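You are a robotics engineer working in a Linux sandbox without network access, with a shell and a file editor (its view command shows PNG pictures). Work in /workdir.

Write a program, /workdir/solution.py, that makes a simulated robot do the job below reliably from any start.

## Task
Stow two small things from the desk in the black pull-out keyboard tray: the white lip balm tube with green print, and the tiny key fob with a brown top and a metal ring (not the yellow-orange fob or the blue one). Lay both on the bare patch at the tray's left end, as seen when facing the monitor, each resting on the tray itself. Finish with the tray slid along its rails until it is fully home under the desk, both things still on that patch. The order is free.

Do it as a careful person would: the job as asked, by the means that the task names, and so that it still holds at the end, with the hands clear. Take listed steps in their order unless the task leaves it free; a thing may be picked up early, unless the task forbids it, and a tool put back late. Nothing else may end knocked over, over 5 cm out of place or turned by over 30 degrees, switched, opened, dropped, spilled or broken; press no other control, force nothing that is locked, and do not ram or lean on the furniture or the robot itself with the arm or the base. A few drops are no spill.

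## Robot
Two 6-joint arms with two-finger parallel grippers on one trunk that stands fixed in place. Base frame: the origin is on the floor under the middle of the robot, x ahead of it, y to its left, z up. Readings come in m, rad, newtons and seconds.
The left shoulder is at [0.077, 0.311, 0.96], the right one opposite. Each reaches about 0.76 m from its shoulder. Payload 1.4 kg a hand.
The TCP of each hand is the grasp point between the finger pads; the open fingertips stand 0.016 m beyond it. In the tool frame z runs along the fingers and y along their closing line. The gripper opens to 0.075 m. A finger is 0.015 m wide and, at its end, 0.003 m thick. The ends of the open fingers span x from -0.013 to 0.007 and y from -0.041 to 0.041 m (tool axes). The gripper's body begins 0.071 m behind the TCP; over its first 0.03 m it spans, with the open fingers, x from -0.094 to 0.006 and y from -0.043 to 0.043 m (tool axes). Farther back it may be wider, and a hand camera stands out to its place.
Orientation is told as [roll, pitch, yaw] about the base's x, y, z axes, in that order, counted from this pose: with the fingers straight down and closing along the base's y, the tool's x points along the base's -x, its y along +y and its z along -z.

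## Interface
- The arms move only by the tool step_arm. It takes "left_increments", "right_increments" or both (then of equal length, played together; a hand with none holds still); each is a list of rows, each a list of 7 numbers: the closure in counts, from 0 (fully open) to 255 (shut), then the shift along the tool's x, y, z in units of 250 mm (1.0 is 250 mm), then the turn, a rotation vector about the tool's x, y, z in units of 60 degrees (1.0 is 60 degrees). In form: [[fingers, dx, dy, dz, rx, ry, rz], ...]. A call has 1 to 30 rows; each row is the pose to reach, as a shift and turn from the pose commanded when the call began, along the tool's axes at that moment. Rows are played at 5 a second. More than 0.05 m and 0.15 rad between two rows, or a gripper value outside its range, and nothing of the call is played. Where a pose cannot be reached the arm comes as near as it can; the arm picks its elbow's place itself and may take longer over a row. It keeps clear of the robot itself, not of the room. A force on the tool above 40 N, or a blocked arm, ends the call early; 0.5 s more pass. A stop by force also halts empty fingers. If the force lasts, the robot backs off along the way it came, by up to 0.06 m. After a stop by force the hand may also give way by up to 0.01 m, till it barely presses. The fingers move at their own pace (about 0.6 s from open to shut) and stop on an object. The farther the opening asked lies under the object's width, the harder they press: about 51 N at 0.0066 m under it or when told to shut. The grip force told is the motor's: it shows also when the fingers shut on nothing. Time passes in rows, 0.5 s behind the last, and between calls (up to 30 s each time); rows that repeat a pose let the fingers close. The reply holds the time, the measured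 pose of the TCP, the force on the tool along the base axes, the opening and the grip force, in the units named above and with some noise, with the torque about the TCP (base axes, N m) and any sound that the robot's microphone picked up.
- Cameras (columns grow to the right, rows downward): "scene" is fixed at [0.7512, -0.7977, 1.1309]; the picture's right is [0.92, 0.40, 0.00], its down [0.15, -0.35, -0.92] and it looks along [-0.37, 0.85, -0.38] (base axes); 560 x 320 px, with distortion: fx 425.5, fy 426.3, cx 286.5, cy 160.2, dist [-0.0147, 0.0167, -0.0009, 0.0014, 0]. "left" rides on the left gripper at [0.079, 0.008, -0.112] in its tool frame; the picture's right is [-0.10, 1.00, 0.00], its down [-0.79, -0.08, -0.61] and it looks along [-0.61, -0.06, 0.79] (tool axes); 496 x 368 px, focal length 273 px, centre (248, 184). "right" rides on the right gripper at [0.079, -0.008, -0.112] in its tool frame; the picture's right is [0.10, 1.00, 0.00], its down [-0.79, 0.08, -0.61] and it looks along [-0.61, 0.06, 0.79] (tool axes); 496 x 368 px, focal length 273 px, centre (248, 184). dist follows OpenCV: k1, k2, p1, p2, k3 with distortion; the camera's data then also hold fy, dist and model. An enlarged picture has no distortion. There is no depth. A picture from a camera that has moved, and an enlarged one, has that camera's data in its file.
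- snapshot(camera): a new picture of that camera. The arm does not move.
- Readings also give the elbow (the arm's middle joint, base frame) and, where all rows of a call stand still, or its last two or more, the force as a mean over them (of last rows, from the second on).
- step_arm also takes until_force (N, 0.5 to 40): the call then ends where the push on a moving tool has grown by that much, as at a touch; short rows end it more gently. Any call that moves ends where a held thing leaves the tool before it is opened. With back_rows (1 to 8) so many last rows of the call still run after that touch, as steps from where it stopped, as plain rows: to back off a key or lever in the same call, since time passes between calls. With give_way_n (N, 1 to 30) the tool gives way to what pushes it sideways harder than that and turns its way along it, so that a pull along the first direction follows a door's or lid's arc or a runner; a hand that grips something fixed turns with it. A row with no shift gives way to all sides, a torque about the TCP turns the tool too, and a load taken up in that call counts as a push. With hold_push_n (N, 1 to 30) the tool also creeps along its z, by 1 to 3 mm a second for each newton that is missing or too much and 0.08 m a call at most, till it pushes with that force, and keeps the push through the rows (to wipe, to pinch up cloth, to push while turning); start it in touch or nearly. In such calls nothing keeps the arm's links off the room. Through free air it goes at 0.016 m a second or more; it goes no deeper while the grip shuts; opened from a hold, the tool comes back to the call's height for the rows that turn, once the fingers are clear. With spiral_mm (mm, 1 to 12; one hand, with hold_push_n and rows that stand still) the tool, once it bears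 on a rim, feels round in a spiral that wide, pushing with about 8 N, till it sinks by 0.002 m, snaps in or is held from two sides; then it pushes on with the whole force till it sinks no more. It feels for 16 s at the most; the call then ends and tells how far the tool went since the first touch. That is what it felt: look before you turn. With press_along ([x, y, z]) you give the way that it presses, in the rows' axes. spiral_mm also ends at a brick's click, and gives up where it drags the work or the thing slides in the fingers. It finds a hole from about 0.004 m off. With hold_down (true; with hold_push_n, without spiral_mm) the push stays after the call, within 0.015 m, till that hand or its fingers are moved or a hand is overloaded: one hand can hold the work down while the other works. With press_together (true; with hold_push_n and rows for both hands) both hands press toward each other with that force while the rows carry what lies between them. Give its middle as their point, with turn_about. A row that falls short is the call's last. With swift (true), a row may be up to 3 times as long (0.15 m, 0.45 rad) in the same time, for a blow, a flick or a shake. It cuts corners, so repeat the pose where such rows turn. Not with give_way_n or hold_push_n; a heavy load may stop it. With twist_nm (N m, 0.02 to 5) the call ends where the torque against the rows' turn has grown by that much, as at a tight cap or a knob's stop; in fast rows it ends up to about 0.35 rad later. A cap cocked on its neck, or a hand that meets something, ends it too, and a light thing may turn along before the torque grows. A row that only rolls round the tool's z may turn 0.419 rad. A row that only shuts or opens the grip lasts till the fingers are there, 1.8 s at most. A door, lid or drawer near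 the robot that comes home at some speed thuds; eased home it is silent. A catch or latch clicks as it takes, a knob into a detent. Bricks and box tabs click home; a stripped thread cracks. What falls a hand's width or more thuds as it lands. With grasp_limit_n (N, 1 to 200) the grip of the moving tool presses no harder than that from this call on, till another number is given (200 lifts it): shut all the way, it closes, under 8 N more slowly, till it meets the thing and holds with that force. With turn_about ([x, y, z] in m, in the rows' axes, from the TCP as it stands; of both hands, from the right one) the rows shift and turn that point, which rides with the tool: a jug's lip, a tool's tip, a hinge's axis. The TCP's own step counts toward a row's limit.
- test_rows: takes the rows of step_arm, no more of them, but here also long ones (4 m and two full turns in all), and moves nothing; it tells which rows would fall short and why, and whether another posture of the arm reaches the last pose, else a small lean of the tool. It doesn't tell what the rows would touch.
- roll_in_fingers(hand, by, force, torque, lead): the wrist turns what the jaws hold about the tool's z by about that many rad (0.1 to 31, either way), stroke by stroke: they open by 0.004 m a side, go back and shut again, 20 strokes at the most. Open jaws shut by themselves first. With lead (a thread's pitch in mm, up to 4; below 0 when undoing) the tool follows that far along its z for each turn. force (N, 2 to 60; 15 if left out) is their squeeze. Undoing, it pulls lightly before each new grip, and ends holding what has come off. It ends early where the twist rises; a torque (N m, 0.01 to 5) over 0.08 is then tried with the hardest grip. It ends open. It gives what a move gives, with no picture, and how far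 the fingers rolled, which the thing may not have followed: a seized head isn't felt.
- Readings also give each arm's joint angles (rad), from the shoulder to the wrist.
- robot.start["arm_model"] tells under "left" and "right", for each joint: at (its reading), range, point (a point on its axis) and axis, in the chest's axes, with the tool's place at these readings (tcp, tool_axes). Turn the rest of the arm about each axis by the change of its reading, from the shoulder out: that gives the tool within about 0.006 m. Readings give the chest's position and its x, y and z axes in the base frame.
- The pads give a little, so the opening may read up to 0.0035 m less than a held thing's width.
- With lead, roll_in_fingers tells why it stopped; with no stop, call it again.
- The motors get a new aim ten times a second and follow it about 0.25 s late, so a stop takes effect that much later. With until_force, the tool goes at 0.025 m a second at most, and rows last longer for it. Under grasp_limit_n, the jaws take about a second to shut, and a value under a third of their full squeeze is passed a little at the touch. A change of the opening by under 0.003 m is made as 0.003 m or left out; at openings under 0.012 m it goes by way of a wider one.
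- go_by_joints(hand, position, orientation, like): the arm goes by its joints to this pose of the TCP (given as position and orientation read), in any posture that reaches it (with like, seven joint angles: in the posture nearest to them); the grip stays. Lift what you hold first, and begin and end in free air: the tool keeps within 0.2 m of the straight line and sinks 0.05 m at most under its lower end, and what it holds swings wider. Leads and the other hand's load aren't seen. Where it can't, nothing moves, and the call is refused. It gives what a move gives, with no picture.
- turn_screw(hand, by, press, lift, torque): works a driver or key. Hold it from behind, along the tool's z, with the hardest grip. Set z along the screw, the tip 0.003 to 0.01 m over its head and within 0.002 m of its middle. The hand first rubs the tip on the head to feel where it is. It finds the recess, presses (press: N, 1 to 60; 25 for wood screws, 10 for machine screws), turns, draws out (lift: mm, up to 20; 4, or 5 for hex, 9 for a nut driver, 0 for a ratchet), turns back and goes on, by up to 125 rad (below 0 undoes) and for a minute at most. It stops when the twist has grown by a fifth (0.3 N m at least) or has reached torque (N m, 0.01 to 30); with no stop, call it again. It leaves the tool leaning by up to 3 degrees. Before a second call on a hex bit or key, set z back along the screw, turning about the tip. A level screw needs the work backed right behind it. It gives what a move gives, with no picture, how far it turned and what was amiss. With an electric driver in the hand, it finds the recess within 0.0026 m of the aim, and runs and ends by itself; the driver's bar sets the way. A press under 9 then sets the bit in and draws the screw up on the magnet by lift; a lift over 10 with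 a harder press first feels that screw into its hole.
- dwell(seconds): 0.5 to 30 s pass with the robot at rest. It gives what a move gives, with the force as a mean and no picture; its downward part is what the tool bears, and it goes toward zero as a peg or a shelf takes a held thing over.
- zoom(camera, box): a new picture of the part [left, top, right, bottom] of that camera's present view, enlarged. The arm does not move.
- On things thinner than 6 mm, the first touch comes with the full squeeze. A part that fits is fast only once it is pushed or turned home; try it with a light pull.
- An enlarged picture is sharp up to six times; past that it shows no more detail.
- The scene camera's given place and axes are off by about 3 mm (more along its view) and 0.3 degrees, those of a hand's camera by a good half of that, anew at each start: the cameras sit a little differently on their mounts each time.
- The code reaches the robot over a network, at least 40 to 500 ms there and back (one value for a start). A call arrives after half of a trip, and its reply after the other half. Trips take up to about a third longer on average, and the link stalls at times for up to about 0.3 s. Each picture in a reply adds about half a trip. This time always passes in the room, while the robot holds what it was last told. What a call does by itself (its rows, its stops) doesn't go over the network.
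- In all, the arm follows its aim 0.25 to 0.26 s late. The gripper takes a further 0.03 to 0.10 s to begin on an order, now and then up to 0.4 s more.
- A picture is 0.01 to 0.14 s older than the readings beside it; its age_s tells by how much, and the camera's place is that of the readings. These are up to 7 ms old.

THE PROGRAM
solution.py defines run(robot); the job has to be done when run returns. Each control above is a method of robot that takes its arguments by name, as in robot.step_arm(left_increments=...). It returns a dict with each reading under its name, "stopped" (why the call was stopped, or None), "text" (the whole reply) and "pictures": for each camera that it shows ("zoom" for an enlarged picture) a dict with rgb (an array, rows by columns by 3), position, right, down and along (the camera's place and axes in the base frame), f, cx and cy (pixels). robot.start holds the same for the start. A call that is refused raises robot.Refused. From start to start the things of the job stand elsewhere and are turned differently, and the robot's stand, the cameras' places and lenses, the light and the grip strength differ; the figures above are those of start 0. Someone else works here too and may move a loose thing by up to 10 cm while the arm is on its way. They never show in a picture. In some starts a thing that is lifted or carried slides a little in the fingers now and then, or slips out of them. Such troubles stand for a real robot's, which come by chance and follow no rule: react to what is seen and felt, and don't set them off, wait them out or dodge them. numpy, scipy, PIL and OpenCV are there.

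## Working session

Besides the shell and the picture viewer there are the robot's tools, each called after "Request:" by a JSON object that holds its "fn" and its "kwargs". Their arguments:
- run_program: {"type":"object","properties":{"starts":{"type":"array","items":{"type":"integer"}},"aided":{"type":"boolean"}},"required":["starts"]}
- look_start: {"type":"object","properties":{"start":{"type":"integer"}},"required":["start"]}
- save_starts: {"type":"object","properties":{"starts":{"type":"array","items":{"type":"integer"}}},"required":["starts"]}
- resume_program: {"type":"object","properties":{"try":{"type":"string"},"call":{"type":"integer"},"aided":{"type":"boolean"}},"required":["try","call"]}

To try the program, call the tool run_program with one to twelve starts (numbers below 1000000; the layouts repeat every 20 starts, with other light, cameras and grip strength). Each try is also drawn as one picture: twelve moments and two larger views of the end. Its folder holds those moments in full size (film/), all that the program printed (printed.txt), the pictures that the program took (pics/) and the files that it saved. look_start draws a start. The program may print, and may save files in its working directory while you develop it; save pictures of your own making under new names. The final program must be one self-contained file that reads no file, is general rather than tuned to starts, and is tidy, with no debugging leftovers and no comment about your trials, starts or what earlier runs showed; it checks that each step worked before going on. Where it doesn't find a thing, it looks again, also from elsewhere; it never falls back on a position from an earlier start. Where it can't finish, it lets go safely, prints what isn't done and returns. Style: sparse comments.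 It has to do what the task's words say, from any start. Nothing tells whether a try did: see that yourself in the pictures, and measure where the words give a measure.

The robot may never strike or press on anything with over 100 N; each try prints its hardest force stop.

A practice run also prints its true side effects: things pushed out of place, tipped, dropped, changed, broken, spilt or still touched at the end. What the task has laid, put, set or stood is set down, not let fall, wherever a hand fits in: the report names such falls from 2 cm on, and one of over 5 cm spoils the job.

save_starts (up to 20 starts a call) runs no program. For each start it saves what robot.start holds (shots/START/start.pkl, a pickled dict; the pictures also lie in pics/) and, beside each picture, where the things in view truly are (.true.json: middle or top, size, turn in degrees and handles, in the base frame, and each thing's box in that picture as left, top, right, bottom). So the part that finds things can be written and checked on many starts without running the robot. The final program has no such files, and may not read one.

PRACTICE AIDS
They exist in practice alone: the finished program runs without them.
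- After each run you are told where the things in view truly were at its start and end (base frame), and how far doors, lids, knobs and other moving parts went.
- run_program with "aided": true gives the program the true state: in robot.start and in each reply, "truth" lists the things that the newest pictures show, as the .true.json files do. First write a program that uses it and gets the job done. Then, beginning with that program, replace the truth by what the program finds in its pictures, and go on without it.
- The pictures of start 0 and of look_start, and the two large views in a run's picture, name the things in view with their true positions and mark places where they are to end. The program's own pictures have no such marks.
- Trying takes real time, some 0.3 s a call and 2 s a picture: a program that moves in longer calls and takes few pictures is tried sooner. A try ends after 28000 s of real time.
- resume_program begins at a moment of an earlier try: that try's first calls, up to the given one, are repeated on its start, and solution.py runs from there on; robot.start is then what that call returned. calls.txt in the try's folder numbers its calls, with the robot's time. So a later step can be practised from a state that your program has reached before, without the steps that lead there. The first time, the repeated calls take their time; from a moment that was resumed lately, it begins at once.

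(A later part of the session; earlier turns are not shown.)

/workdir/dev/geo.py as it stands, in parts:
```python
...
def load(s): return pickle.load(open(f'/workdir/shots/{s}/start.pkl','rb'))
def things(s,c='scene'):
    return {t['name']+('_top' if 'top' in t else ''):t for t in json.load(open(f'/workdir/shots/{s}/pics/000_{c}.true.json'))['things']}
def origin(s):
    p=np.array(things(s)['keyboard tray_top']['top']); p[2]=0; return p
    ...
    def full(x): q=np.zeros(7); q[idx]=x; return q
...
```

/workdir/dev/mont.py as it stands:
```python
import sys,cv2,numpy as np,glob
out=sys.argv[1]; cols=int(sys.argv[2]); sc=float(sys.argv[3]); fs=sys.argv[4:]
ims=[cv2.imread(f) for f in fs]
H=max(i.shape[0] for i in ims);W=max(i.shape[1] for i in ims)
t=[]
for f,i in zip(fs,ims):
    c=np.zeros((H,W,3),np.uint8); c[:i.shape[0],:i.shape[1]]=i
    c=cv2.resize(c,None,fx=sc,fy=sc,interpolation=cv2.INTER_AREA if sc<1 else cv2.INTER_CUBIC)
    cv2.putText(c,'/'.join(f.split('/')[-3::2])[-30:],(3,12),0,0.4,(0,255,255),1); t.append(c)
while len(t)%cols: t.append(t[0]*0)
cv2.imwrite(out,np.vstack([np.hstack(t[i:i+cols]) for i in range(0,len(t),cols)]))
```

Request:
{"fn": "run_program", "kwargs": {"starts": [4], "aided": true}}

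```text
start 4: the program ran to its end; ended at 49 s after 37 calls; force stops 1, the hardest at 40 N; side effects: none; picture: runs/004_start4/film.png
truly, at the start (base frame, m): lip balm middle [0.396, 0.099, 0.715], turned -45.0 degrees; keyboard tray top [0.416, -0.119, 0.568], turned -45.0 degrees; brown key fob middle [0.411, 0.245, 0.712], turned -58.0 degrees; keyboard tray middle [0.643, -0.284, 0.558], slid to 0.24 (shut 0.0, open 0.24); lip balm cap middle [0.378, 0.079, 0.715], turned -45.0 degrees; brown key fob's button middle [0.426, 0.24, 0.72], slid to -0.0 (shut 0.0, open 0.004); white remote's on button middle [0.538, 0.177, 0.723], slid to -0.0 (shut 0.0, open 0.001); white remote's cooler button middle [0.552, 0.163, 0.723], slid to -0.0 (shut 0.0, open 0.001); white remote's warmer button middle [0.558, 0.18, 0.723], slid to -0.0 (shut 0.0, open 0.001); left clamp knob middle [0.442, 0.021, 0.637], turned to 0.0 degrees (shut 0.0, open 90.0); white remote's mode button middle [0.572, 0.166, 0.723], slid to -0.0 (shut 0.0, open 0.001); white remote control middle [0.588, 0.161, 0.715], turned 72.0 degrees; left ctrl key middle [0.426, -0.217, 0.593], slid to -0.0 (shut 0.0, open 0.004); caps lock key middle [0.456, -0.194, 0.595], slid to -0.0 (shut 0.0, open 0.004); left shift key middle [0.446, -0.211, 0.594], slid to -0.0 (shut 0.0, open 0.004); Tab key middle [0.468, -0.179, 0.597], slid to -0.0 (shut 0.0, open 0.004)
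truly, at the end (base frame, m): lip balm middle [0.396, 0.099, 0.715], turned -45.0 degrees; keyboard tray top [0.586, 0.051, 0.568], turned -45.0 degrees; brown key fob middle [0.411, 0.245, 0.712], turned -58.0 degrees; keyboard tray middle [0.813, -0.114, 0.558], slid to -0.0 (shut 0.0, open 0.24); lip balm cap middle [0.378, 0.079, 0.715], turned -45.0 degrees; left clamp knob middle [0.442, 0.021, 0.637], turned to 0.0 degrees (shut 0.0, open 90.0); brown key fob's button middle [0.426, 0.24, 0.72], slid to -0.0 (shut 0.0, open 0.004); left ctrl key middle [0.596, -0.048, 0.593], slid to -0.0 (shut 0.0, open 0.004); system key middle [0.612, -0.064, 0.593], slid to -0.0 (shut 0.0, open 0.004); left Alt key middle [0.629, -0.081, 0.593], slid to -0.0 (shut 0.0, open 0.004); white remote's on button middle [0.538, 0.177, 0.723], slid to -0.0 (shut 0.0, open 0.001); white remote's cooler button middle [0.552, 0.163, 0.723], slid to -0.0 (shut 0.0, open 0.001); left shift key middle [0.616, -0.041, 0.594], slid to -0.0 (shut 0.0, open 0.004); Z key middle [0.638, -0.063, 0.594], slid to -0.0 (shut 0.0, open 0.004); white remote's warmer button middle [0.558, 0.18, 0.723], slid to -0.0 (shut 0.0, open 0.001); X key middle [0.651, -0.076, 0.594], slid to -0.0 (shut 0.0, open 0.004)
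truly, parts that move: keyboard tray slides from 0 (shut) to 240 (open) mm: 240 at the start, -0 to 240 on the way, -0 at the end; brown key fob's button slides from 0 (shut) to 4 (open) mm: -0 at the start, -0 to -0 on the way, -0 at the end; white remote's on button slides from 0 (shut) to 1 (open) mm: -0 at the start, -0 to -0 on the way, -0 at the end; white remote's cooler button slides from 0 (shut) to 1 (open) mm: -0 at the start, -0 to -0 on the way, -0 at the end; white remote's warmer button slides from 0 (shut) to 1 (open) mm: -0 at the start, -0 to -0 on the way, -0 at the end; left clamp knob turns from 0 (shut) to 90 (open) degrees: 0 at the start, 0 to 0 on the way, 0 at the end; white remote's mode button slides from 0 (shut) to 1 (open) mm: -0 at the start, -0 to -0 on the way, -0 at the end; left ctrl key slides from 0 (shut) to 4 (open) mm: -0 at the start, -0 to -0 on the way, -0 at the end
e []
b t 5.3 p [ 0.336  -0.28    0.5708] err [-2.   1.8 -1.5] [-0.2  0.1  0.2] F [0.2, 1.8, 4.8] w 0.0 35.1 None []
b t 6.4 p [ 0.344  -0.2764  0.5674] err [-0.8 -1.3  0.5] [-0.1  0.3 -0. ] F [0.5, -0.5, 2.5] w 0.0 35.1 None []
cmd -0.135 tip 0.0614 -0.1349 0.5558 p 43/43 F 1 -1 3 0.24 None [] []
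cmd -0.120 tip 0.0601 -0.1233 0.5555 p 44/44 F 3 -3 4 0.24 None [] []
cmd -0.105 tip 0.0601 -0.1210 0.5556 p 43/45 F 1 -13 12 0.2393 None [] []
cmd -0.090 tip 0.0598 -0.1118 0.5554 p 44/46 F 0 -14 16 0.2301 None [] []
cmd -0.075 tip 0.0595 -0.0967 0.5557 p 46/48 F 1 -14 16 0.2157 None [] []
cmd -0.060 tip 0.0595 -0.0791 0.5554 p 48/50 F 1 -14 16 0.199 None [] []
cmd -0.045 tip 0.0595 -0.0638 0.5555 p 51/52 F 1 -13 15 0.1839 None [] []
cmd -0.030 tip 0.0594 -0.0481 0.5551 p 53/54 F 1 -14 16 0.169 None [] []
cmd -0.015 tip 0.0592 -0.0335 0.5553 p 55/56 F 0 -14 15 0.1553 None [] []
cmd -0.000 tip 0.0591 -0.0158 0.5553 p 57/58 F -1 -13 14 0.1379 None [] []
cmd 0.015 tip 0.0591 0.0008 0.5553 p 60/61 F 2 -13 14 0.1218 None [] []
cmd 0.030 tip 0.0592 0.0157 0.5555 p 62/63 F -1 -13 13 0.1077 None [] []
cmd 0.045 tip 0.0589 0.0308 0.5557 p 64/65 F 1 -13 13 0.093 None [] []
cmd 0.060 tip 0.0587 0.0464 0.5559 p 67/67 F -0 -13 12 0.078 None [] []
cmd 0.075 tip 0.0588 0.0618 0.5560 p 69/69 F -3 -14 15 0.063 None [] []
cmd 0.090 tip 0.0585 0.0782 0.5564 p 71/71 F -1 -14 12 0.0471 None [] []
cmd 0.105 tip 0.0582 0.0918 0.5568 p 72/72 F -1 -15 12 0.0341 None [] []
cmd 0.113 tip 0.0581 0.1005 0.5570 p 73/72 F -1 -14 12 0.0256 None [] []
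cmd 0.121 tip 0.0578 0.1095 0.5573 p 73/72 F -0 -15 12 0.0166 None [] []
cmd 0.129 tip 0.0576 0.1170 0.5575 p 73/72 F -2 -15 13 0.0092 None [] []
cmd 0.137 tip 0.0576 0.1262 0.5576 p 73/72 F -2 -16 14 0.0001 None ['heard: thud'] []
cmd 0.145 tip 0.0575 0.1270 0.5574 p 73/72 F -5 -26 21 -0.0 None [] []
cmd 0.153 tip 0.0556 0.1262 0.5594 p 74/72 F -1 -3 2 -0.0 stopped in row 2 (right hand): the force on the tool passed its limit at 40 N (the readings are from after the stop); the commanded pose is now the measured one ['stops so far: 1, the hardest at 40 N', 'stopped in row 2 (right hand): the force on the tool passed its limit at 40 N (the readings are from after the stop); the commanded pose is now the measured one'] []
back t 45.0 p [ 0.4115 -0.2008  0.5754] err [-2.9  4.6 -4.9] [-0.1  0.9 -0.6] F [-0.9, 1.9, -5.5] w 0.0 0.0 None []
back t 47.5 p [ 0.3829 -0.2398  0.6962] err [ 1.7 -1.2  3.1] [ 0.1 -0.7 -0.1] F [0.7, -0.4, -2.9] w 0.0 0.0 None []
```

```bash
cd /workdir; d=$(ls -d runs/* | tail -1); head -22 $d/printed.txt; python3 dev/mont.py v/m.png 4 0.8 $(ls $d/pics/*.png | grep -v /000_)
```

```text
a t 2.9 p [ 0.3336 -0.2879  0.7653] err [ 1.  -0.6  1.4] [-0.3 -0.3 -0.2] F [-1.4, 0.8, 3.2] w 0.0 35.1 None []
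b t 5.3 p [ 0.336  -0.28    0.5708] err [-2.   1.8 -1.5] [-0.2  0.1  0.2] F [0.2, 1.8, 4.8] w 0.0 35.1 None []
b t 6.4 p [ 0.344  -0.2764  0.5674] err [-0.8 -1.3  0.5] [-0.1  0.3 -0. ] F [0.5, -0.5, 2.5] w 0.0 35.1 None []
cmd -0.135 tip 0.0614 -0.1349 0.5558 p 43/43 F 1 -1 3 0.24 None [] []
cmd -0.120 tip 0.0601 -0.1233 0.5555 p 44/44 F 3 -3 4 0.24 None [] []
cmd -0.105 tip 0.0601 -0.1210 0.5556 p 43/45 F 1 -13 12 0.2393 None [] []
cmd -0.090 tip 0.0598 -0.1118 0.5554 p 44/46 F 0 -14 16 0.2301 None [] []
cmd -0.075 tip 0.0595 -0.0967 0.5557 p 46/48 F 1 -14 16 0.2157 None [] []
cmd -0.060 tip 0.0595 -0.0791 0.5554 p 48/50 F 1 -14 16 0.199 None [] []
cmd -0.045 tip 0.0595 -0.0638 0.5555 p 51/52 F 1 -13 15 0.1839 None [] []
cmd -0.030 tip 0.0594 -0.0481 0.5551 p 53/54 F 1 -14 16 0.169 None [] []
cmd -0.015 tip 0.0592 -0.0335 0.5553 p 55/56 F 0 -14 15 0.1553 None [] []
cmd -0.000 tip 0.0591 -0.0158 0.5553 p 57/58 F -1 -13 14 0.1379 None [] []
cmd 0.015 tip 0.0591 0.0008 0.5553 p 60/61 F 2 -13 14 0.1218 None [] []
cmd 0.030 tip 0.0592 0.0157 0.5555 p 62/63 F -1 -13 13 0.1077 None [] []
cmd 0.045 tip 0.0589 0.0308 0.5557 p 64/65 F 1 -13 13 0.093 None [] []
cmd 0.060 tip 0.0587 0.0464 0.5559 p 67/67 F -0 -13 12 0.078 None [] []
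cmd 0.075 tip 0.0588 0.0618 0.5560 p 69/69 F -3 -14 15 0.063 None [] []
cmd 0.090 tip 0.0585 0.0782 0.5564 p 71/71 F -1 -14 12 0.0471 None [] []
cmd 0.105 tip 0.0582 0.0918 0.5568 p 72/72 F -1 -15 12 0.0341 None [] []
cmd 0.113 tip 0.0581 0.1005 0.5570 p 73/72 F -1 -14 12 0.0256 None [] []
cmd 0.121 tip 0.0578 0.1095 0.5573 p 73/72 F -0 -15 12 0.0166 None [] []
```

View /workdir/v/m.png

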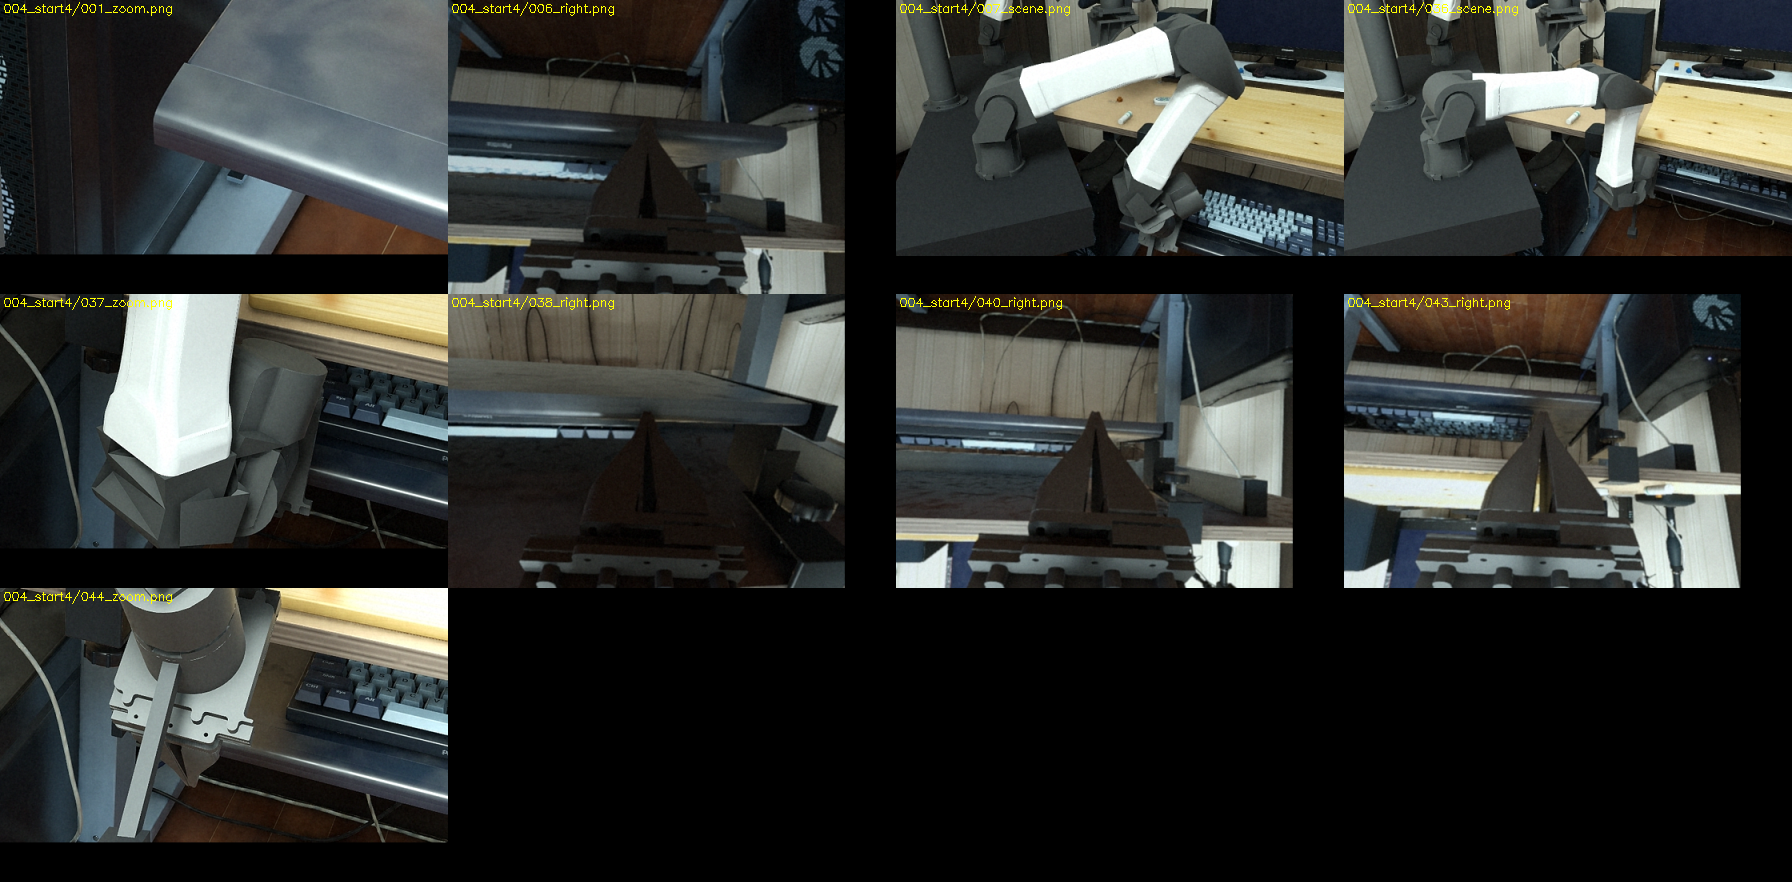

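Request:
{"fn": "save_starts", "kwargs": {"starts": [20,21,22,23,24,25,26,27,28,29,30,31,32,33,34,35,36,37,38,39]}}

```text
shots/20: start.pkl, pics/000_scene.true.json, pics/000_right.true.json, pics/000_left.true.json
shots/21: start.pkl, pics/000_scene.true.json, pics/000_right.true.json, pics/000_left.true.json
shots/22: start.pkl, pics/000_scene.true.json, pics/000_right.true.json, pics/000_left.true.json
shots/23: start.pkl, pics/000_scene.true.json, pics/000_right.true.json, pics/000_left.true.json
shots/24: start.pkl, pics/000_scene.true.json, pics/000_right.true.json, pics/000_left.true.json
shots/25: start.pkl, pics/000_scene.true.json, pics/000_right.true.json, pics/000_left.true.json
shots/26: start.pkl, pics/000_scene.true.json, pics/000_right.true.json, pics/000_left.true.json
shots/27: start.pkl, pics/000_scene.true.json, pics/000_right.true.json, pics/000_left.true.json
shots/28: start.pkl, pics/000_scene.true.json, pics/000_right.true.json, pics/000_left.true.json
shots/29: start.pkl, pics/000_scene.true.json, pics/000_right.true.json, pics/000_left.true.json
shots/30: start.pkl, pics/000_scene.true.json, pics/000_right.true.json, pics/000_left.true.json
shots/31: start.pkl, pics/000_scene.true.json, pics/000_right.true.json, pics/000_left.true.json
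shots/32: start.pkl, pics/000_scene.true.json, pics/000_right.true.json, pics/000_left.true.json
shots/33: start.pkl, pics/000_scene.true.json, pics/000_right.true.json, pics/000_left.true.json
shots/34: start.pkl, pics/000_scene.true.json, pics/000_right.true.json, pics/000_left.true.json
shots/35: start.pkl, pics/000_scene.true.json, pics/000_right.true.json, pics/000_left.true.json
shots/36: start.pkl, pics/000_scene.true.json, pics/000_right.true.json, pics/000_left.true.json
shots/37: start.pkl, pics/000_scene.true.json, pics/000_right.true.json, pics/000_left.true.json
shots/38: start.pkl, pics/000_scene.true.json, pics/000_right.true.json, pics/000_left.true.json
shots/39: start.pkl, pics/000_scene.true.json, pics/000_right.true.json, pics/000_left.true.json
```

```bash
cd /workdir; cat > dev/p0_head.py <<'E'
"""Stow the lip balm and the brown key fob in the keyboard tray, then slide the tray home.

All planning is done in the desk's frame, which is found in the pictures: x to the right as seen
facing the monitor, y toward the monitor, z up from the floor, the origin under the middle of the
bare patch of the pulled-out tray.
"""
from dataclasses import dataclass

import cv2
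import numpy as np
from scipy.optimize import minimize
from scipy.spatial.transform import Rotation

# The furniture, in the desk's frame (m).
DESK_TOP, TRAY_TOP = 0.707, 0.568
DESK_LEFT, DESK_FRONT = -0.43, 0.078
CLAMP_X, BOARD_LEFT = -0.081, 0.03
TRAY_LEFT, TRAY_FRONT, TRAY_TRAVEL = -0.057, -0.121, 0.24
KEYBOARD_LEFT = 0.06
PATCH = np.array([0.052, 0.09])

UP = np.array([0.0, 0.0, 1.0])
FINGERS_DOWN = np.diag([-1.0, 1.0, -1.0])


class Trouble(Exception):
    pass


def turn(vector):
    return Rotation.from_rotvec(vector).as_matrix()


def spin(angle):
    return turn(np.multiply.outer(angle, UP))


def rotvec(matrix):
    return Rotation.from_matrix(matrix).as_rotvec()


def wrap(angle, period=2 * np.pi):
    return (angle + period / 2) % period - period / 2


def tool(heading, pitch=0.0, roll=0.0):
    """Tool axes, from degrees. The camera trails the heading; pitch swings the tips ahead, roll to the right."""
    angles = np.stack(np.broadcast_arrays(heading, np.negative(pitch), np.negative(roll)), -1)
    return Rotation.from_euler("ZYX", angles, degrees=True).as_matrix() @ FINGERS_DOWN


def combinations(*values):
    return [a.ravel() for a in np.meshgrid(*values, indexing="ij")]


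@dataclass
class Frame:
    origin: np.ndarray
    axes: np.ndarray

    def point(self, base_point):
        return (np.asarray(base_point) - self.origin) @ self.axes

    def shifted(self, x, y, angle=0.0):
        return Frame(self.origin + self.axes @ [x, y, 0.0], self.axes @ spin(angle))


BASE = Frame(np.zeros(3), np.eye(3))


class View:
    """A picture with its camera, in a given frame."""

    def __init__(self, picture, frame):
        self.rgb = picture["rgb"].astype(np.float32)
        self.position = frame.point(picture["position"])
        self.axes = frame.axes.T @ np.array([picture[k] for k in ("right", "down", "along")]).T
        self.focal = np.array([picture["f"], picture.get("fy", picture["f"])])
        self.centre = np.array([picture["cx"], picture["cy"]]) - 0.5
        self.dist = picture.get("dist")

    def pixels(self, points):
        local = (points - self.position) @ self.axes
        x, y = (local[..., i] / np.maximum(local[..., 2], 1e-3) for i in (0, 1))
        if self.dist is not None:
            k1, k2, p1, p2, k3 = self.dist
            r = np.minimum(x * x + y * y, 2.0)
            gain = 1 + r * (k1 + r * (k2 + r * k3))
            x, y = (x * gain + 2 * p1 * x * y + p2 * (r + 2 * x * x),
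                    y * gain + 2 * p2 * x * y + p1 * (r + 2 * y * y))
        return np.stack([x, y], -1) * self.focal + self.centre

    def on_level(self, pixel, z):
        ray = self.axes @ np.append((pixel - self.centre) / self.focal, 1.0)
        return self.position + ray * (z - self.position[2]) / min(ray[2], -1e-3)

    def sample(self, image, points, outside=0.0):
        at = np.clip(self.pixels(points), -1e4, 1e4).astype(np.float32)
        return cv2.remap(image, at[..., 0], at[..., 1], cv2.INTER_LINEAR, borderValue=(outside,) * 3)


E
cat > dev/p1_furniture.py <<'E'
# ---------------------------------------------------------------- finding the furniture

# Patterns: (x0, x1, y0, y1, weight) boxes that are high or low in a colour measure.
DESK_PATTERN = [
    (DESK_LEFT + 0.04, CLAMP_X - 0.025, DESK_FRONT, DESK_FRONT + 0.018, 1.0),
    (DESK_LEFT + 0.04, CLAMP_X - 0.025, DESK_FRONT - 0.018, DESK_FRONT, -1.0),
    (CLAMP_X + 0.025, 0.2, DESK_FRONT, DESK_FRONT + 0.012, 0.5),
    (CLAMP_X + 0.025, 0.2, DESK_FRONT - 0.012, DESK_FRONT, -0.5),
    (CLAMP_X - 0.02, CLAMP_X + 0.02, DESK_FRONT + 0.004, DESK_FRONT + 0.05, -1.0),
    (CLAMP_X - 0.042, CLAMP_X - 0.022, DESK_FRONT + 0.004, DESK_FRONT + 0.05, 0.5),
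    (CLAMP_X + 0.022, CLAMP_X + 0.042, DESK_FRONT + 0.004, DESK_FRONT + 0.05, 0.5),
]
TRAY_PATTERN = [
    (TRAY_LEFT, TRAY_LEFT + 0.012, TRAY_FRONT, TRAY_FRONT + 0.08, 0.5),
    (TRAY_LEFT - 0.012, TRAY_LEFT, TRAY_FRONT, TRAY_FRONT + 0.08, -0.5),
    (TRAY_LEFT, TRAY_LEFT + 0.1, TRAY_FRONT, TRAY_FRONT + 0.012, 0.5),
    (TRAY_LEFT, TRAY_LEFT + 0.1, TRAY_FRONT - 0.012, TRAY_FRONT, -0.5),
]


def woodness(rgb):
    red, green, blue = np.moveaxis(rgb, -1, 0)
    warm = np.clip(((red - blue) / (red + 1) - 0.02) / 0.06, 0, 1)
    level = np.percentile(green[warm > 0.5], 85) if (warm > 0.5).any() else 255.0
    return (warm * np.clip((green / level - 0.35) / 0.45, 0, 1)).astype(np.float32)


def greyness(rgb):
    """High on the blue-black tray, low on the red-brown floor."""
    red, _, blue = np.moveaxis(cv2.GaussianBlur(rgb, (0, 0), 1.0), -1, 0)
    return np.clip(((blue - red) / (blue + red + 10) + 0.25) / 0.25, 0, 1).astype(np.float32)


def match(view, image, pattern, z, around, angles, reach, cell):
    """Best score, shift and turn of a pattern that lies at height z."""
    boxes = np.round(np.array(pattern)[:, :4] / cell).astype(int)
    n = int(round(reach / cell))
    x0, y0 = boxes[:, 0].min(), boxes[:, 2].min()
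    kernel = np.zeros((boxes[:, 3].max() - y0, boxes[:, 1].max() - x0), np.float32)
    for (a, b, c, d), box in zip(boxes, pattern):
        kernel[c - y0:d - y0, a - x0:b - x0] += box[4] / ((b - a) * (d - c))
    x, y = np.meshgrid(np.arange(kernel.shape[1] + 2 * n) + x0 - n, np.arange(kernel.shape[0] + 2 * n) + y0 - n)
    grid = np.stack([(x + 0.5) * cell, (y + 0.5) * cell, np.full(x.shape, z)], -1)
    best = (-np.inf, 0.0, 0.0, 0.0)
    for angle in angles:
        flat = view.sample(image, grid @ spin(angle).T + [*around, 0.0], 0.5)
        _, score, _, (i, j) = cv2.minMaxLoc(cv2.matchTemplate(flat, kernel, cv2.TM_CCORR))
        if score > best[0]:
            shift = spin(angle)[:2, :2] @ [(i - n) * cell, (j - n) * cell] + around
            best = (score, *shift, angle)
    return best


def find_desk(picture):
    """The desk's frame, from its front edge and the tray's clamp on it, or None."""
    view = View(picture, BASE)
    wood = woodness(view.rgb)
    _, x, y, angle = match(view, wood, DESK_PATTERN, DESK_TOP, (0.45, 0.0), np.radians(np.arange(-170, -9, 2)), 0.36, 0.004)
    fine = angle + np.radians(np.arange(-3, 3.1, 0.25))
    score, x, y, angle = match(view, wood, DESK_PATTERN, DESK_TOP, (x, y), fine, 0.02, 0.001)
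    return BASE.shifted(x, y, angle) if score > 1.1 else None


E
cat > /tmp/a.py <<'E'
import sys,time; sys.path.insert(0,'dev')
import geo
exec(open('dev/p0_head.py').read()+open('dev/p1_furniture.py').read())
for s in range(40):
    d=geo.load(s); O=geo.origin(s); out=[]
    for c in ('scene','left','right'):
        view=View(d['pictures'][c],BASE); wood=woodness(view.rgb); t=time.time()
        _, x, y, angle = match(view, wood, DESK_PATTERN, DESK_TOP, (0.45, 0.0), np.radians(np.arange(-170, -9, 2)), 0.36, 0.004)
        fine = angle + np.radians(np.arange(-3, 3.1, 0.25))
        score, x, y, angle = match(view, wood, DESK_PATTERN, DESK_TOP, (x, y), fine, 0.02, 0.001)
        e=np.array([x,y,0])-O
        out.append(f'{c} {score:.2f} {e@geo.U*1000:4.0f} {e@geo.V*1000:4.0f} {np.degrees(angle)+45:5.1f}')
    print(s,' | '.join(out))
print(time.time()-t)
E
python3 /tmp/a.py
```

```text
0 scene 1.68   -8    3  -0.2 | left 1.92   23   26   1.5 | right 1.22 -146   43 -120.5
1 scene 1.67  -11   10  -0.8 | left 1.36   13   -3   0.5 | right 1.31   -5    8  -2.8
2 scene 1.55    7   -6  -0.2 | left 1.94   14    1  -1.0 | right 1.67   -8   17  -3.0
3 scene 1.45    8    5  -0.5 | left 2.08  -40  -15  -1.2 | right 1.26 -159   25 -119.5
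4 scene 1.93    6   -2   0.0 | left 1.53  -10    2  -1.0 | right 1.78    9   -6   1.0
5 scene 1.75   -9   12  -0.5 | left 1.42  250  192  29.5 | right 1.55  -84  178 -120.2
6 scene 1.82   -0    8  -0.5 | left 1.67   -5  -17  -4.2 | right 1.59   -9  -23  -0.8
7 scene 1.54    3    6   0.3 | left 1.53  159  175  30.0 | right 1.53    6  -36  -6.8
8 scene 1.78   -7    4   0.0 | left 1.80   32    2   1.2 | right 1.67   -2    5  -4.8
9 scene 1.57   -1   10  -0.2 | left 1.57   -5  -13  -1.5 | right 1.50   13  -45  -2.0
10 scene 1.65   -1   -3   0.5 | left 1.65  -14    2  -0.2 | right 1.46    8   21  -3.0
11 scene 1.61    7   -1   0.0 | left 1.46  187  184  30.2 | right 1.55  -63  228 -120.2
12 scene 1.65  -14   11  -0.8 | left 1.89   14    3   1.2 | right 1.67   -8   32  -5.8
13 scene 1.78   -6    1   0.3 | left 1.44   -4  -25  -0.2 | right 1.32  -16   -4  -2.5
14 scene 1.59  -15    4   0.3 | left 1.61  152  189  30.0 | right 1.19   -4    5   4.8
15 scene 1.57   14    0   0.3 | left 1.44    2   21   2.5 | right 1.83   70    9  -3.2
16 scene 1.53    6   -7   0.5 | left 1.00   37   17   2.0 | right 1.36   -9   -9  -3.8
17 scene 1.77   -1    2  -0.5 | left 1.12   86  117  10.8 | right 1.62   19   18  -3.2
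18 scene 1.46    8   -6  -0.2 | left 1.71   -1   -1  -1.8 | right 1.38    4   10   1.8
19 scene 1.62    2   -3   0.3 | left 1.98  -17   32   1.2 | right 1.77  -11   14  -5.8
20 scene 1.60   -7    2   0.0 | left 1.31  190  179  30.2 | right 1.45   90   -1   0.8
21 scene 1.71    5   -1  -0.2 | left 1.42   10    1   0.0 | right 1.42   19   12  -1.2
22 scene 1.57   31  -16   0.5 | left 1.69    6   -1  -1.5 | right 1.69   -5   21  -1.8
23 scene 1.53  -10    8  -0.2 | left 1.82  -14   -2  -2.3 | right 1.57  -20  -14  -2.3
24 scene 1.86   -2   -2  -0.2 | left 1.75   -0    5   0.5 | right 1.67    6   -8   0.3
25 scene 1.71   -2   -3   0.0 | left 1.47   42  -11  -0.8 | right 1.56  100  -20  -2.5
26 scene 1.61    8   -2   0.0 | left 1.55   -5  -17  -4.5 | right 1.47   -7  -18  -0.5
27 scene 1.64   -2    3   0.5 | left 1.39  -10   -2  -0.8 | right 1.84   10  -44  -6.3
28 scene 1.84   -1    0  -0.5 | left 1.65  210  192  30.0 | right 1.48    5    8  -3.2
29 scene 1.73    3   -4   0.0 | left 1.87   -6  -12  -1.5 | right 1.46    8  -54  -3.0
30 scene 1.61    1    1   0.5 | left 1.52  -18    1  -0.8 | right 1.29    3   19  -3.0
31 scene 1.82   12   -5   0.3 | left 1.50  189  172  30.2 | right 1.42   -9   25  -4.0
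32 scene 1.61   -4    2  -0.2 | left 1.69   12    2   1.0 | right 1.90  -19   29  -7.0
33 scene 1.90    1    2   0.3 | left 1.89  -26   -5  -1.8 | right 1.64  -14    0  -1.0
34 scene 1.65  -19   15  -0.5 | left 2.02   22   23   3.0 | right 1.52   -8    1   2.0
35 scene 1.98   -1    1   0.0 | left 1.77   11   22   3.0 | right 1.57   -1    5  -4.2
36 scene 1.77  -16    9  -0.2 | left 1.02  200  199  30.8 | right 1.34   -6  -14  -2.0
37 scene 1.61   -1  -10   0.3 | left 1.80  -33   -4  -3.8 | right 1.59   26   19  -3.5
38 scene 1.60   -2   18   0.0 | left 1.58   -1   -2  -1.8 | right 1.55    8   14   3.0
39 scene 1.67    1   -4  -0.2 | left 1.60   16    7   0.3 | right 1.31  -14   15  -5.5
0.4125082492828369
```

```bash
cd /workdir; cat > dev/p3_arm.py <<'E'
# ---------------------------------------------------------------- reach and clearance

# Boxes to keep clear of: (x0, x1, y0, y1, z0, z1).
ROOM = np.array([
    (DESK_LEFT, 1.0, DESK_FRONT, 0.8, DESK_TOP - 0.026, DESK_TOP),
    (CLAMP_X - 0.025, CLAMP_X + 0.025, DESK_FRONT - 0.006, 0.145, 0.61, DESK_TOP + 0.005),
    (BOARD_LEFT, 0.7, 0.095, 0.2, DESK_TOP, 0.75),
    (BOARD_LEFT, 0.7, 0.2, 0.5, DESK_TOP, 0.81),
    (-0.145, 0.0, 0.275, 0.365, DESK_TOP, 0.724),  # remote control
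    (-0.43, -0.315, 0.35, 0.535, DESK_TOP, 0.745),  # microphone: foot, pole, boom
    (-0.405, -0.345, 0.385, 0.47, DESK_TOP, 1.0),
    (-0.41, -0.355, 0.275, 0.7, 0.985, 1.025),
    (-0.215, -0.06, 0.475, 0.7, DESK_TOP, 0.97),  # speaker
    (TRAY_LEFT, 0.62, TRAY_FRONT, 0.21, TRAY_TOP - 0.02, TRAY_TOP),
    (KEYBOARD_LEFT, 0.43, -0.08, 0.06, TRAY_TOP, 0.606),
])
# The robot's own shoulder plate, in the base frame.
SHOULDERS = np.array([(-0.2, 0.11, -0.48, 0.48, 0.86, 0.92)])
# Balls (x, y, z, radius) round the hand without its fingertips, in the tool's frame.
HAND = np.array(
    [(x, y, z, 0.012) for x in (-0.085, -0.044, -0.003) for y in (-0.042, 0.0, 0.042) for z in (-0.08, -0.105)]
    + [(-0.044, 0.0, z, 0.036) for z in (-0.135, -0.17)]
    + [(0.079, 0.0, -0.12, 0.02), (0.04, 0.0, -0.12, 0.01)]
    + [(x, y, z, 0.006) for x, z in ((0.0, -0.03), (-0.035, -0.03), (-0.06, -0.055)) for y in (-0.03, 0.03)])


def box_distance(points, boxes):
    beyond = np.maximum(boxes[:, 0::2] - points[..., None, :], points[..., None, :] - boxes[:, 1::2])
    return (np.linalg.norm(np.maximum(beyond, 0), axis=-1) + np.minimum(beyond.max(-1), 0)).min(-1)


def line(a, b, count):
    """Poses from a (left out) to b."""
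    share = np.arange(1, count + 1)[:, None] / count
    return a[0] + share * (b[0] - a[0]), turn(share * rotvec(b[1] @ a[1].T)) @ a[1]


class Chain:
    """An arm's kinematics, for many poses at once, in the base frame."""

    def __init__(self, start, side):
        model = start["arm_model"][side]
        chest, axes = np.array(start["chest position"]), np.array(start["chest axes"])
        self.at = np.array(model["at"])
        self.low, self.high = np.array(model["range"]).T
        self.points = chest + np.array(model["point"]) @ axes
        self.axes = np.array(model["axis"]) @ axes
        self.tcp = chest + np.array(model["tcp"]) @ axes
        self.tool = (np.array(model["tool_axes"]) @ axes).T

    def forward(self, joints):
        """TCP, tool axes, and each joint's point and axis."""
        rot, shift = np.tile(np.eye(3), (len(joints), 1, 1)), np.zeros((len(joints), 3))
        points, axes = [], []
        for point, axis, change in zip(self.points, self.axes, (joints - self.at).T):
            points.append(rot @ point + shift)
            axes.append(rot @ axis)
            rot = rot @ turn(change[:, None] * axis)
            shift = points[-1] - rot @ point
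        return rot @ self.tcp + shift, rot @ self.tool, np.stack(points, 1), np.stack(axes, 1)

    def solve(self, positions, rotations):
        """Joint points and whether each pose is reached, away from the limits and the stretched elbow."""
        spare = np.minimum(0.06, (self.high - self.low) / 2)
        low, high = self.low + spare, self.high - spare
        low[3] = 0.5
        joints = np.tile([self.at[0], 1.0, 0.0, 1.5, 0.0, np.pi / 2, 0.0], (len(positions), 1))
        for _ in range(25):
            tcp, rot, points, axes = self.forward(joints)
            error = np.hstack([positions - tcp, 0.2 * rotvec(rotations @ rot.transpose(0, 2, 1))])
            jacobian = np.concatenate([np.cross(axes, tcp[:, None] - points), 0.2 * axes], -1)
            step = np.linalg.solve(jacobian @ jacobian.transpose(0, 2, 1) + 1e-4 * np.eye(7), jacobian @ error[..., None])
            joints = np.clip(joints + np.clip(step[..., 0], -0.4, 0.4), low, high)
        return points, np.linalg.norm(error, axis=1) < 0.001


E
cat > /tmp/a.py <<'E'
import sys,time; sys.path.insert(0,'dev')
import geo,pickle
exec(open('dev/p0_head.py').read()+open('dev/p1_furniture.py').read()+open('dev/p3_arm.py').read())
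log=pickle.load(open('runs/003_start14/log.pkl','rb'))
zs=[r for t,r in log if t=='zoom']; mv=[r for t,r in log if t=='pose']
def draw(pic,frame,st,read=None,sc=1.6):
    v=View(pic,frame); im=cv2.resize(pic['rgb'],None,fx=sc,fy=sc)
    def boxes(v,B):
      for b in B:
        C=np.array([[b[i],b[2+j],b[4+k]] for i in(0,1) for j in (0,1) for k in (0,1)]); px=((v.pixels(C)+.5)*sc).astype(int)
        for i in range(8):
            for m in (1,2,4):
                if not i&m and np.abs(px[[i,i|m]]).max()<1500: cv2.line(im,tuple(px[i]),tuple(px[i|m]),(0,255,0),1)
    boxes(v,ROOM[4:9]); vb=View(pic,BASE); boxes(vb,SHOULDERS)
    if read:
        ch=Chain(st,'left'); tcp,rot,pts,_=ch.forward(np.array([read['left_joint angles']]))
        balls=[(tcp[0]+rot[0]@h[:3],h[3]) for h in HAND]+[(p,0.04) for p in pts[0,3:6]]
        for p,r in balls:
            cv2.circle(im,tuple(((vb.pixels(p)+.5)*sc).astype(int)),int(r*sc*vb.focal[0]/((p-vb.position)@vb.axes[:,2])),(255,0,0),1)
    return im
st=log[0][1]; F=find_desk(st['pictures']['scene'])
a=draw(zs[0]['pictures']['zoom'],F,st,mv[1]); b=draw(zs[2]['pictures']['zoom'],F,st,mv[3])
c=[draw(geo.load(s)['pictures']['scene'],find_desk(geo.load(s)['pictures']['scene']),None)[:a.shape[0]] for s in (3,9)]
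cv2.imwrite('v/m.png',np.vstack([np.hstack([a,b]),np.hstack(c)])[:,:,::-1])
E
python3 /tmp/a.py
```

```text
(no output)
```

View /workdir/v/m.png

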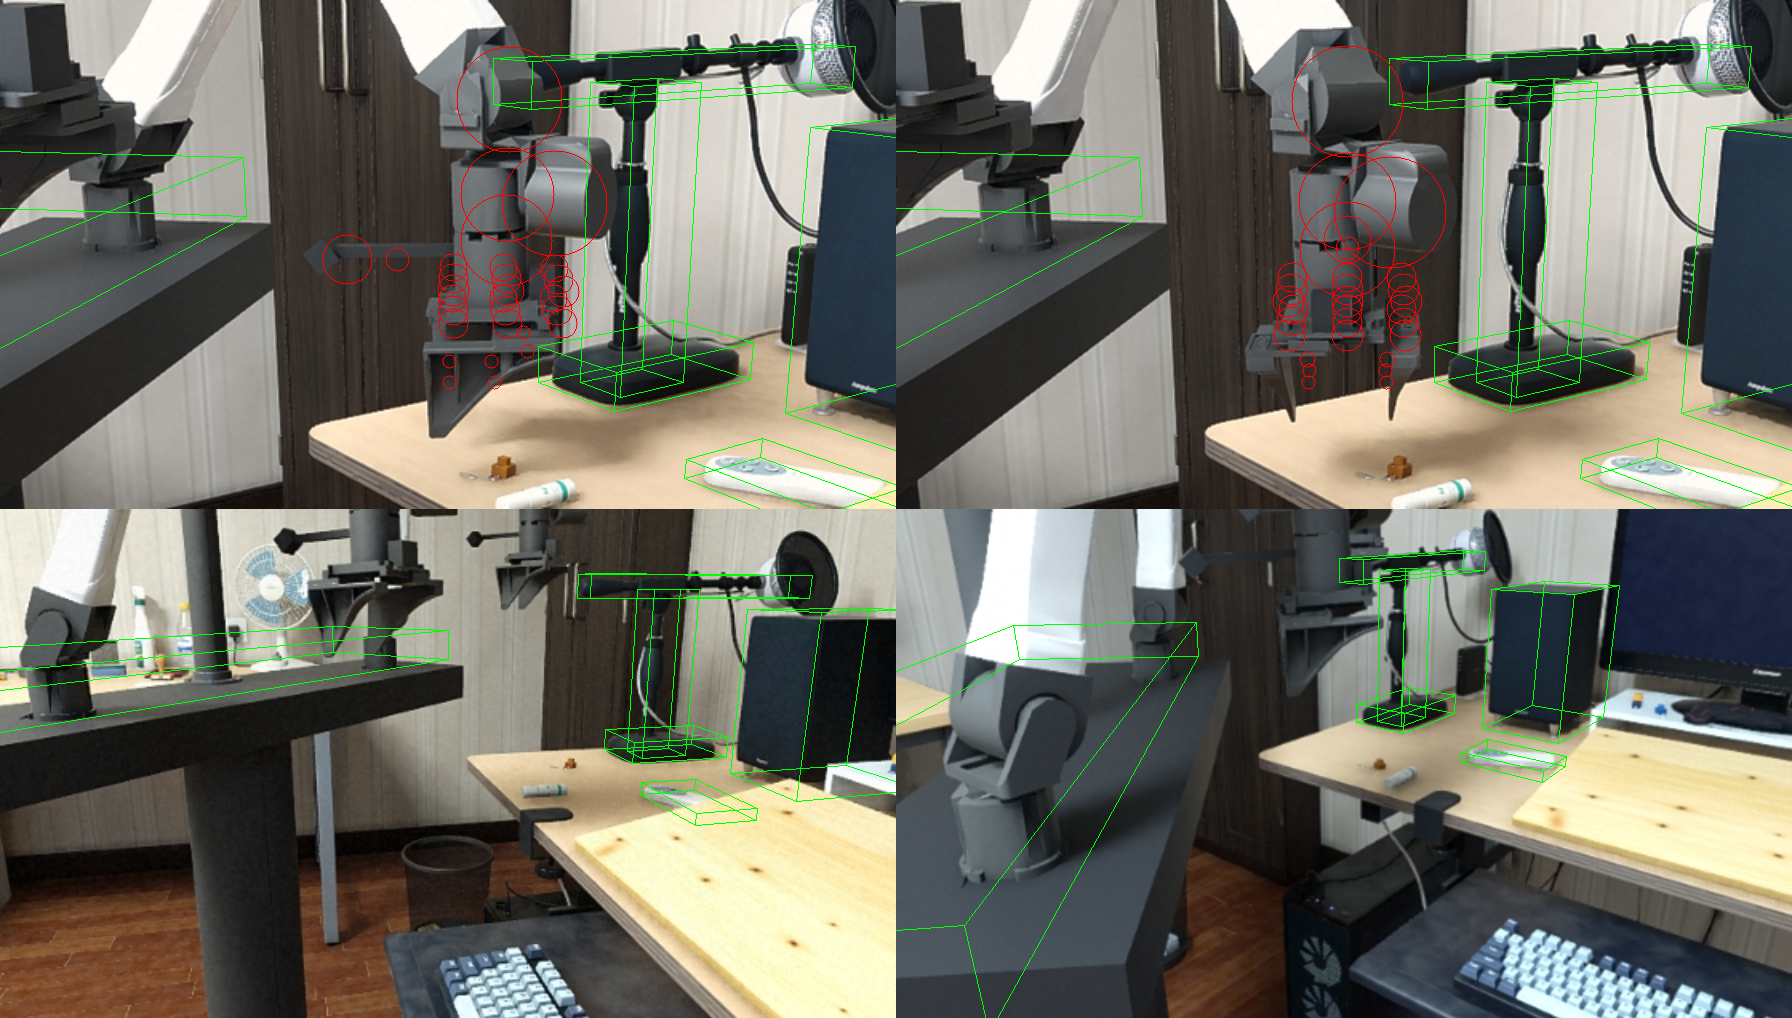

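```bash
cd /workdir; cat > /tmp/a.py <<'E'
import sys,time; sys.path.insert(0,'dev')
import geo,pickle,numpy as np,cv2
T=[];T2=[]
for s in range(40):
    d=geo.load(s); th=geo.things(s,'left'); im=d['pictures']['left']['rgb']
    for k,L in (("brown key fob's button",T),('lip balm',T2)):
        if 'box' in th.get(k,{}):
            b=th[k]['box']; x,y=(b[0]+b[2])//2,(b[1]+b[3])//2
            c=cv2.getRectSubPix(im,(64,64),(x,y)); L.append(cv2.resize(c,None,fx=1.5,fy=1.5,interpolation=cv2.INTER_NEAREST))
            if s%4==1:
                f=c.reshape(-1,3).astype(float); bg=np.median(f,0)
                if L is T:
                    o=f[np.argsort(f[:,2]/(f[:,0]+10))[:60]]; print(s,'desk',bg,'fob',np.percentile(o,[10,50,90],0).round().tolist())
                else:
                    g=f[np.argsort(f[:,0]-f[:,1])[:15]].mean(0); print('    green',g.round(),'white',np.median(c[29:35,29:35].reshape(-1,3),0))
rows=[np.hstack(L[i:i+16]) for L in (T,T2) for i in (0,16)]
w=min(r.shape[1] for r in rows)
cv2.imwrite('v/m.png',np.vstack([r[:,:w] for r in rows])[:,:,::-1])
E
python3 /tmp/a.py
```

```text
1 desk [194. 172. 139.] fob [[120.0, 71.0, 19.0], [133.0, 77.0, 26.0], [140.0, 86.0, 30.0]]
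    green [ 72. 121. 109.] white [160.5 165.5 160.5]
5 desk [162. 142. 113.] fob [[66.0, 33.0, 8.0], [110.0, 63.0, 18.0], [121.0, 73.0, 24.0]]
    green [ 50. 125. 109.] white [176.5 185.  181.5]
9 desk [148. 128. 102.] fob [[78.0, 45.0, 17.0], [94.0, 55.0, 23.0], [120.0, 76.0, 34.0]]
    green [53. 90. 78.] white [124.5 128.5 122. ]
    green [ 53. 109.  88.] white [149.5 152.  139.5]
17 desk [143. 130. 110.] fob [[41.0, 18.0, 2.0], [60.0, 30.0, 8.0], [92.0, 55.0, 20.0]]
21 desk [216. 182. 142.] fob [[129.0, 70.0, 13.0], [146.0, 80.0, 23.0], [157.0, 91.0, 28.0]]
    green [ 57. 118.  96.] white [183.5 180.5 169. ]
25 desk [186. 170. 143.] fob [[94.0, 55.0, 22.0], [132.0, 82.0, 30.0], [164.0, 113.0, 43.0]]
    green [ 83. 157. 147.] white [196.5 210.5 213.5]
29 desk [153. 134. 105.] fob [[84.0, 49.0, 17.0], [106.0, 63.0, 24.0], [138.0, 91.0, 37.0]]
    green [56. 96. 82.] white [133.5 141.  134.5]
33 desk [171. 151. 131.] fob [[85.0, 50.0, 21.0], [108.0, 64.0, 27.0], [143.0, 92.0, 41.0]]
    green [ 89. 165. 160.] white [194.5 203.  210.5]
37 desk [150. 130. 107.] fob [[71.0, 40.0, 13.0], [100.0, 56.0, 24.0], [117.0, 73.0, 31.0]]
    green [104. 145. 140.] white [168.5 181.  185. ]
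```

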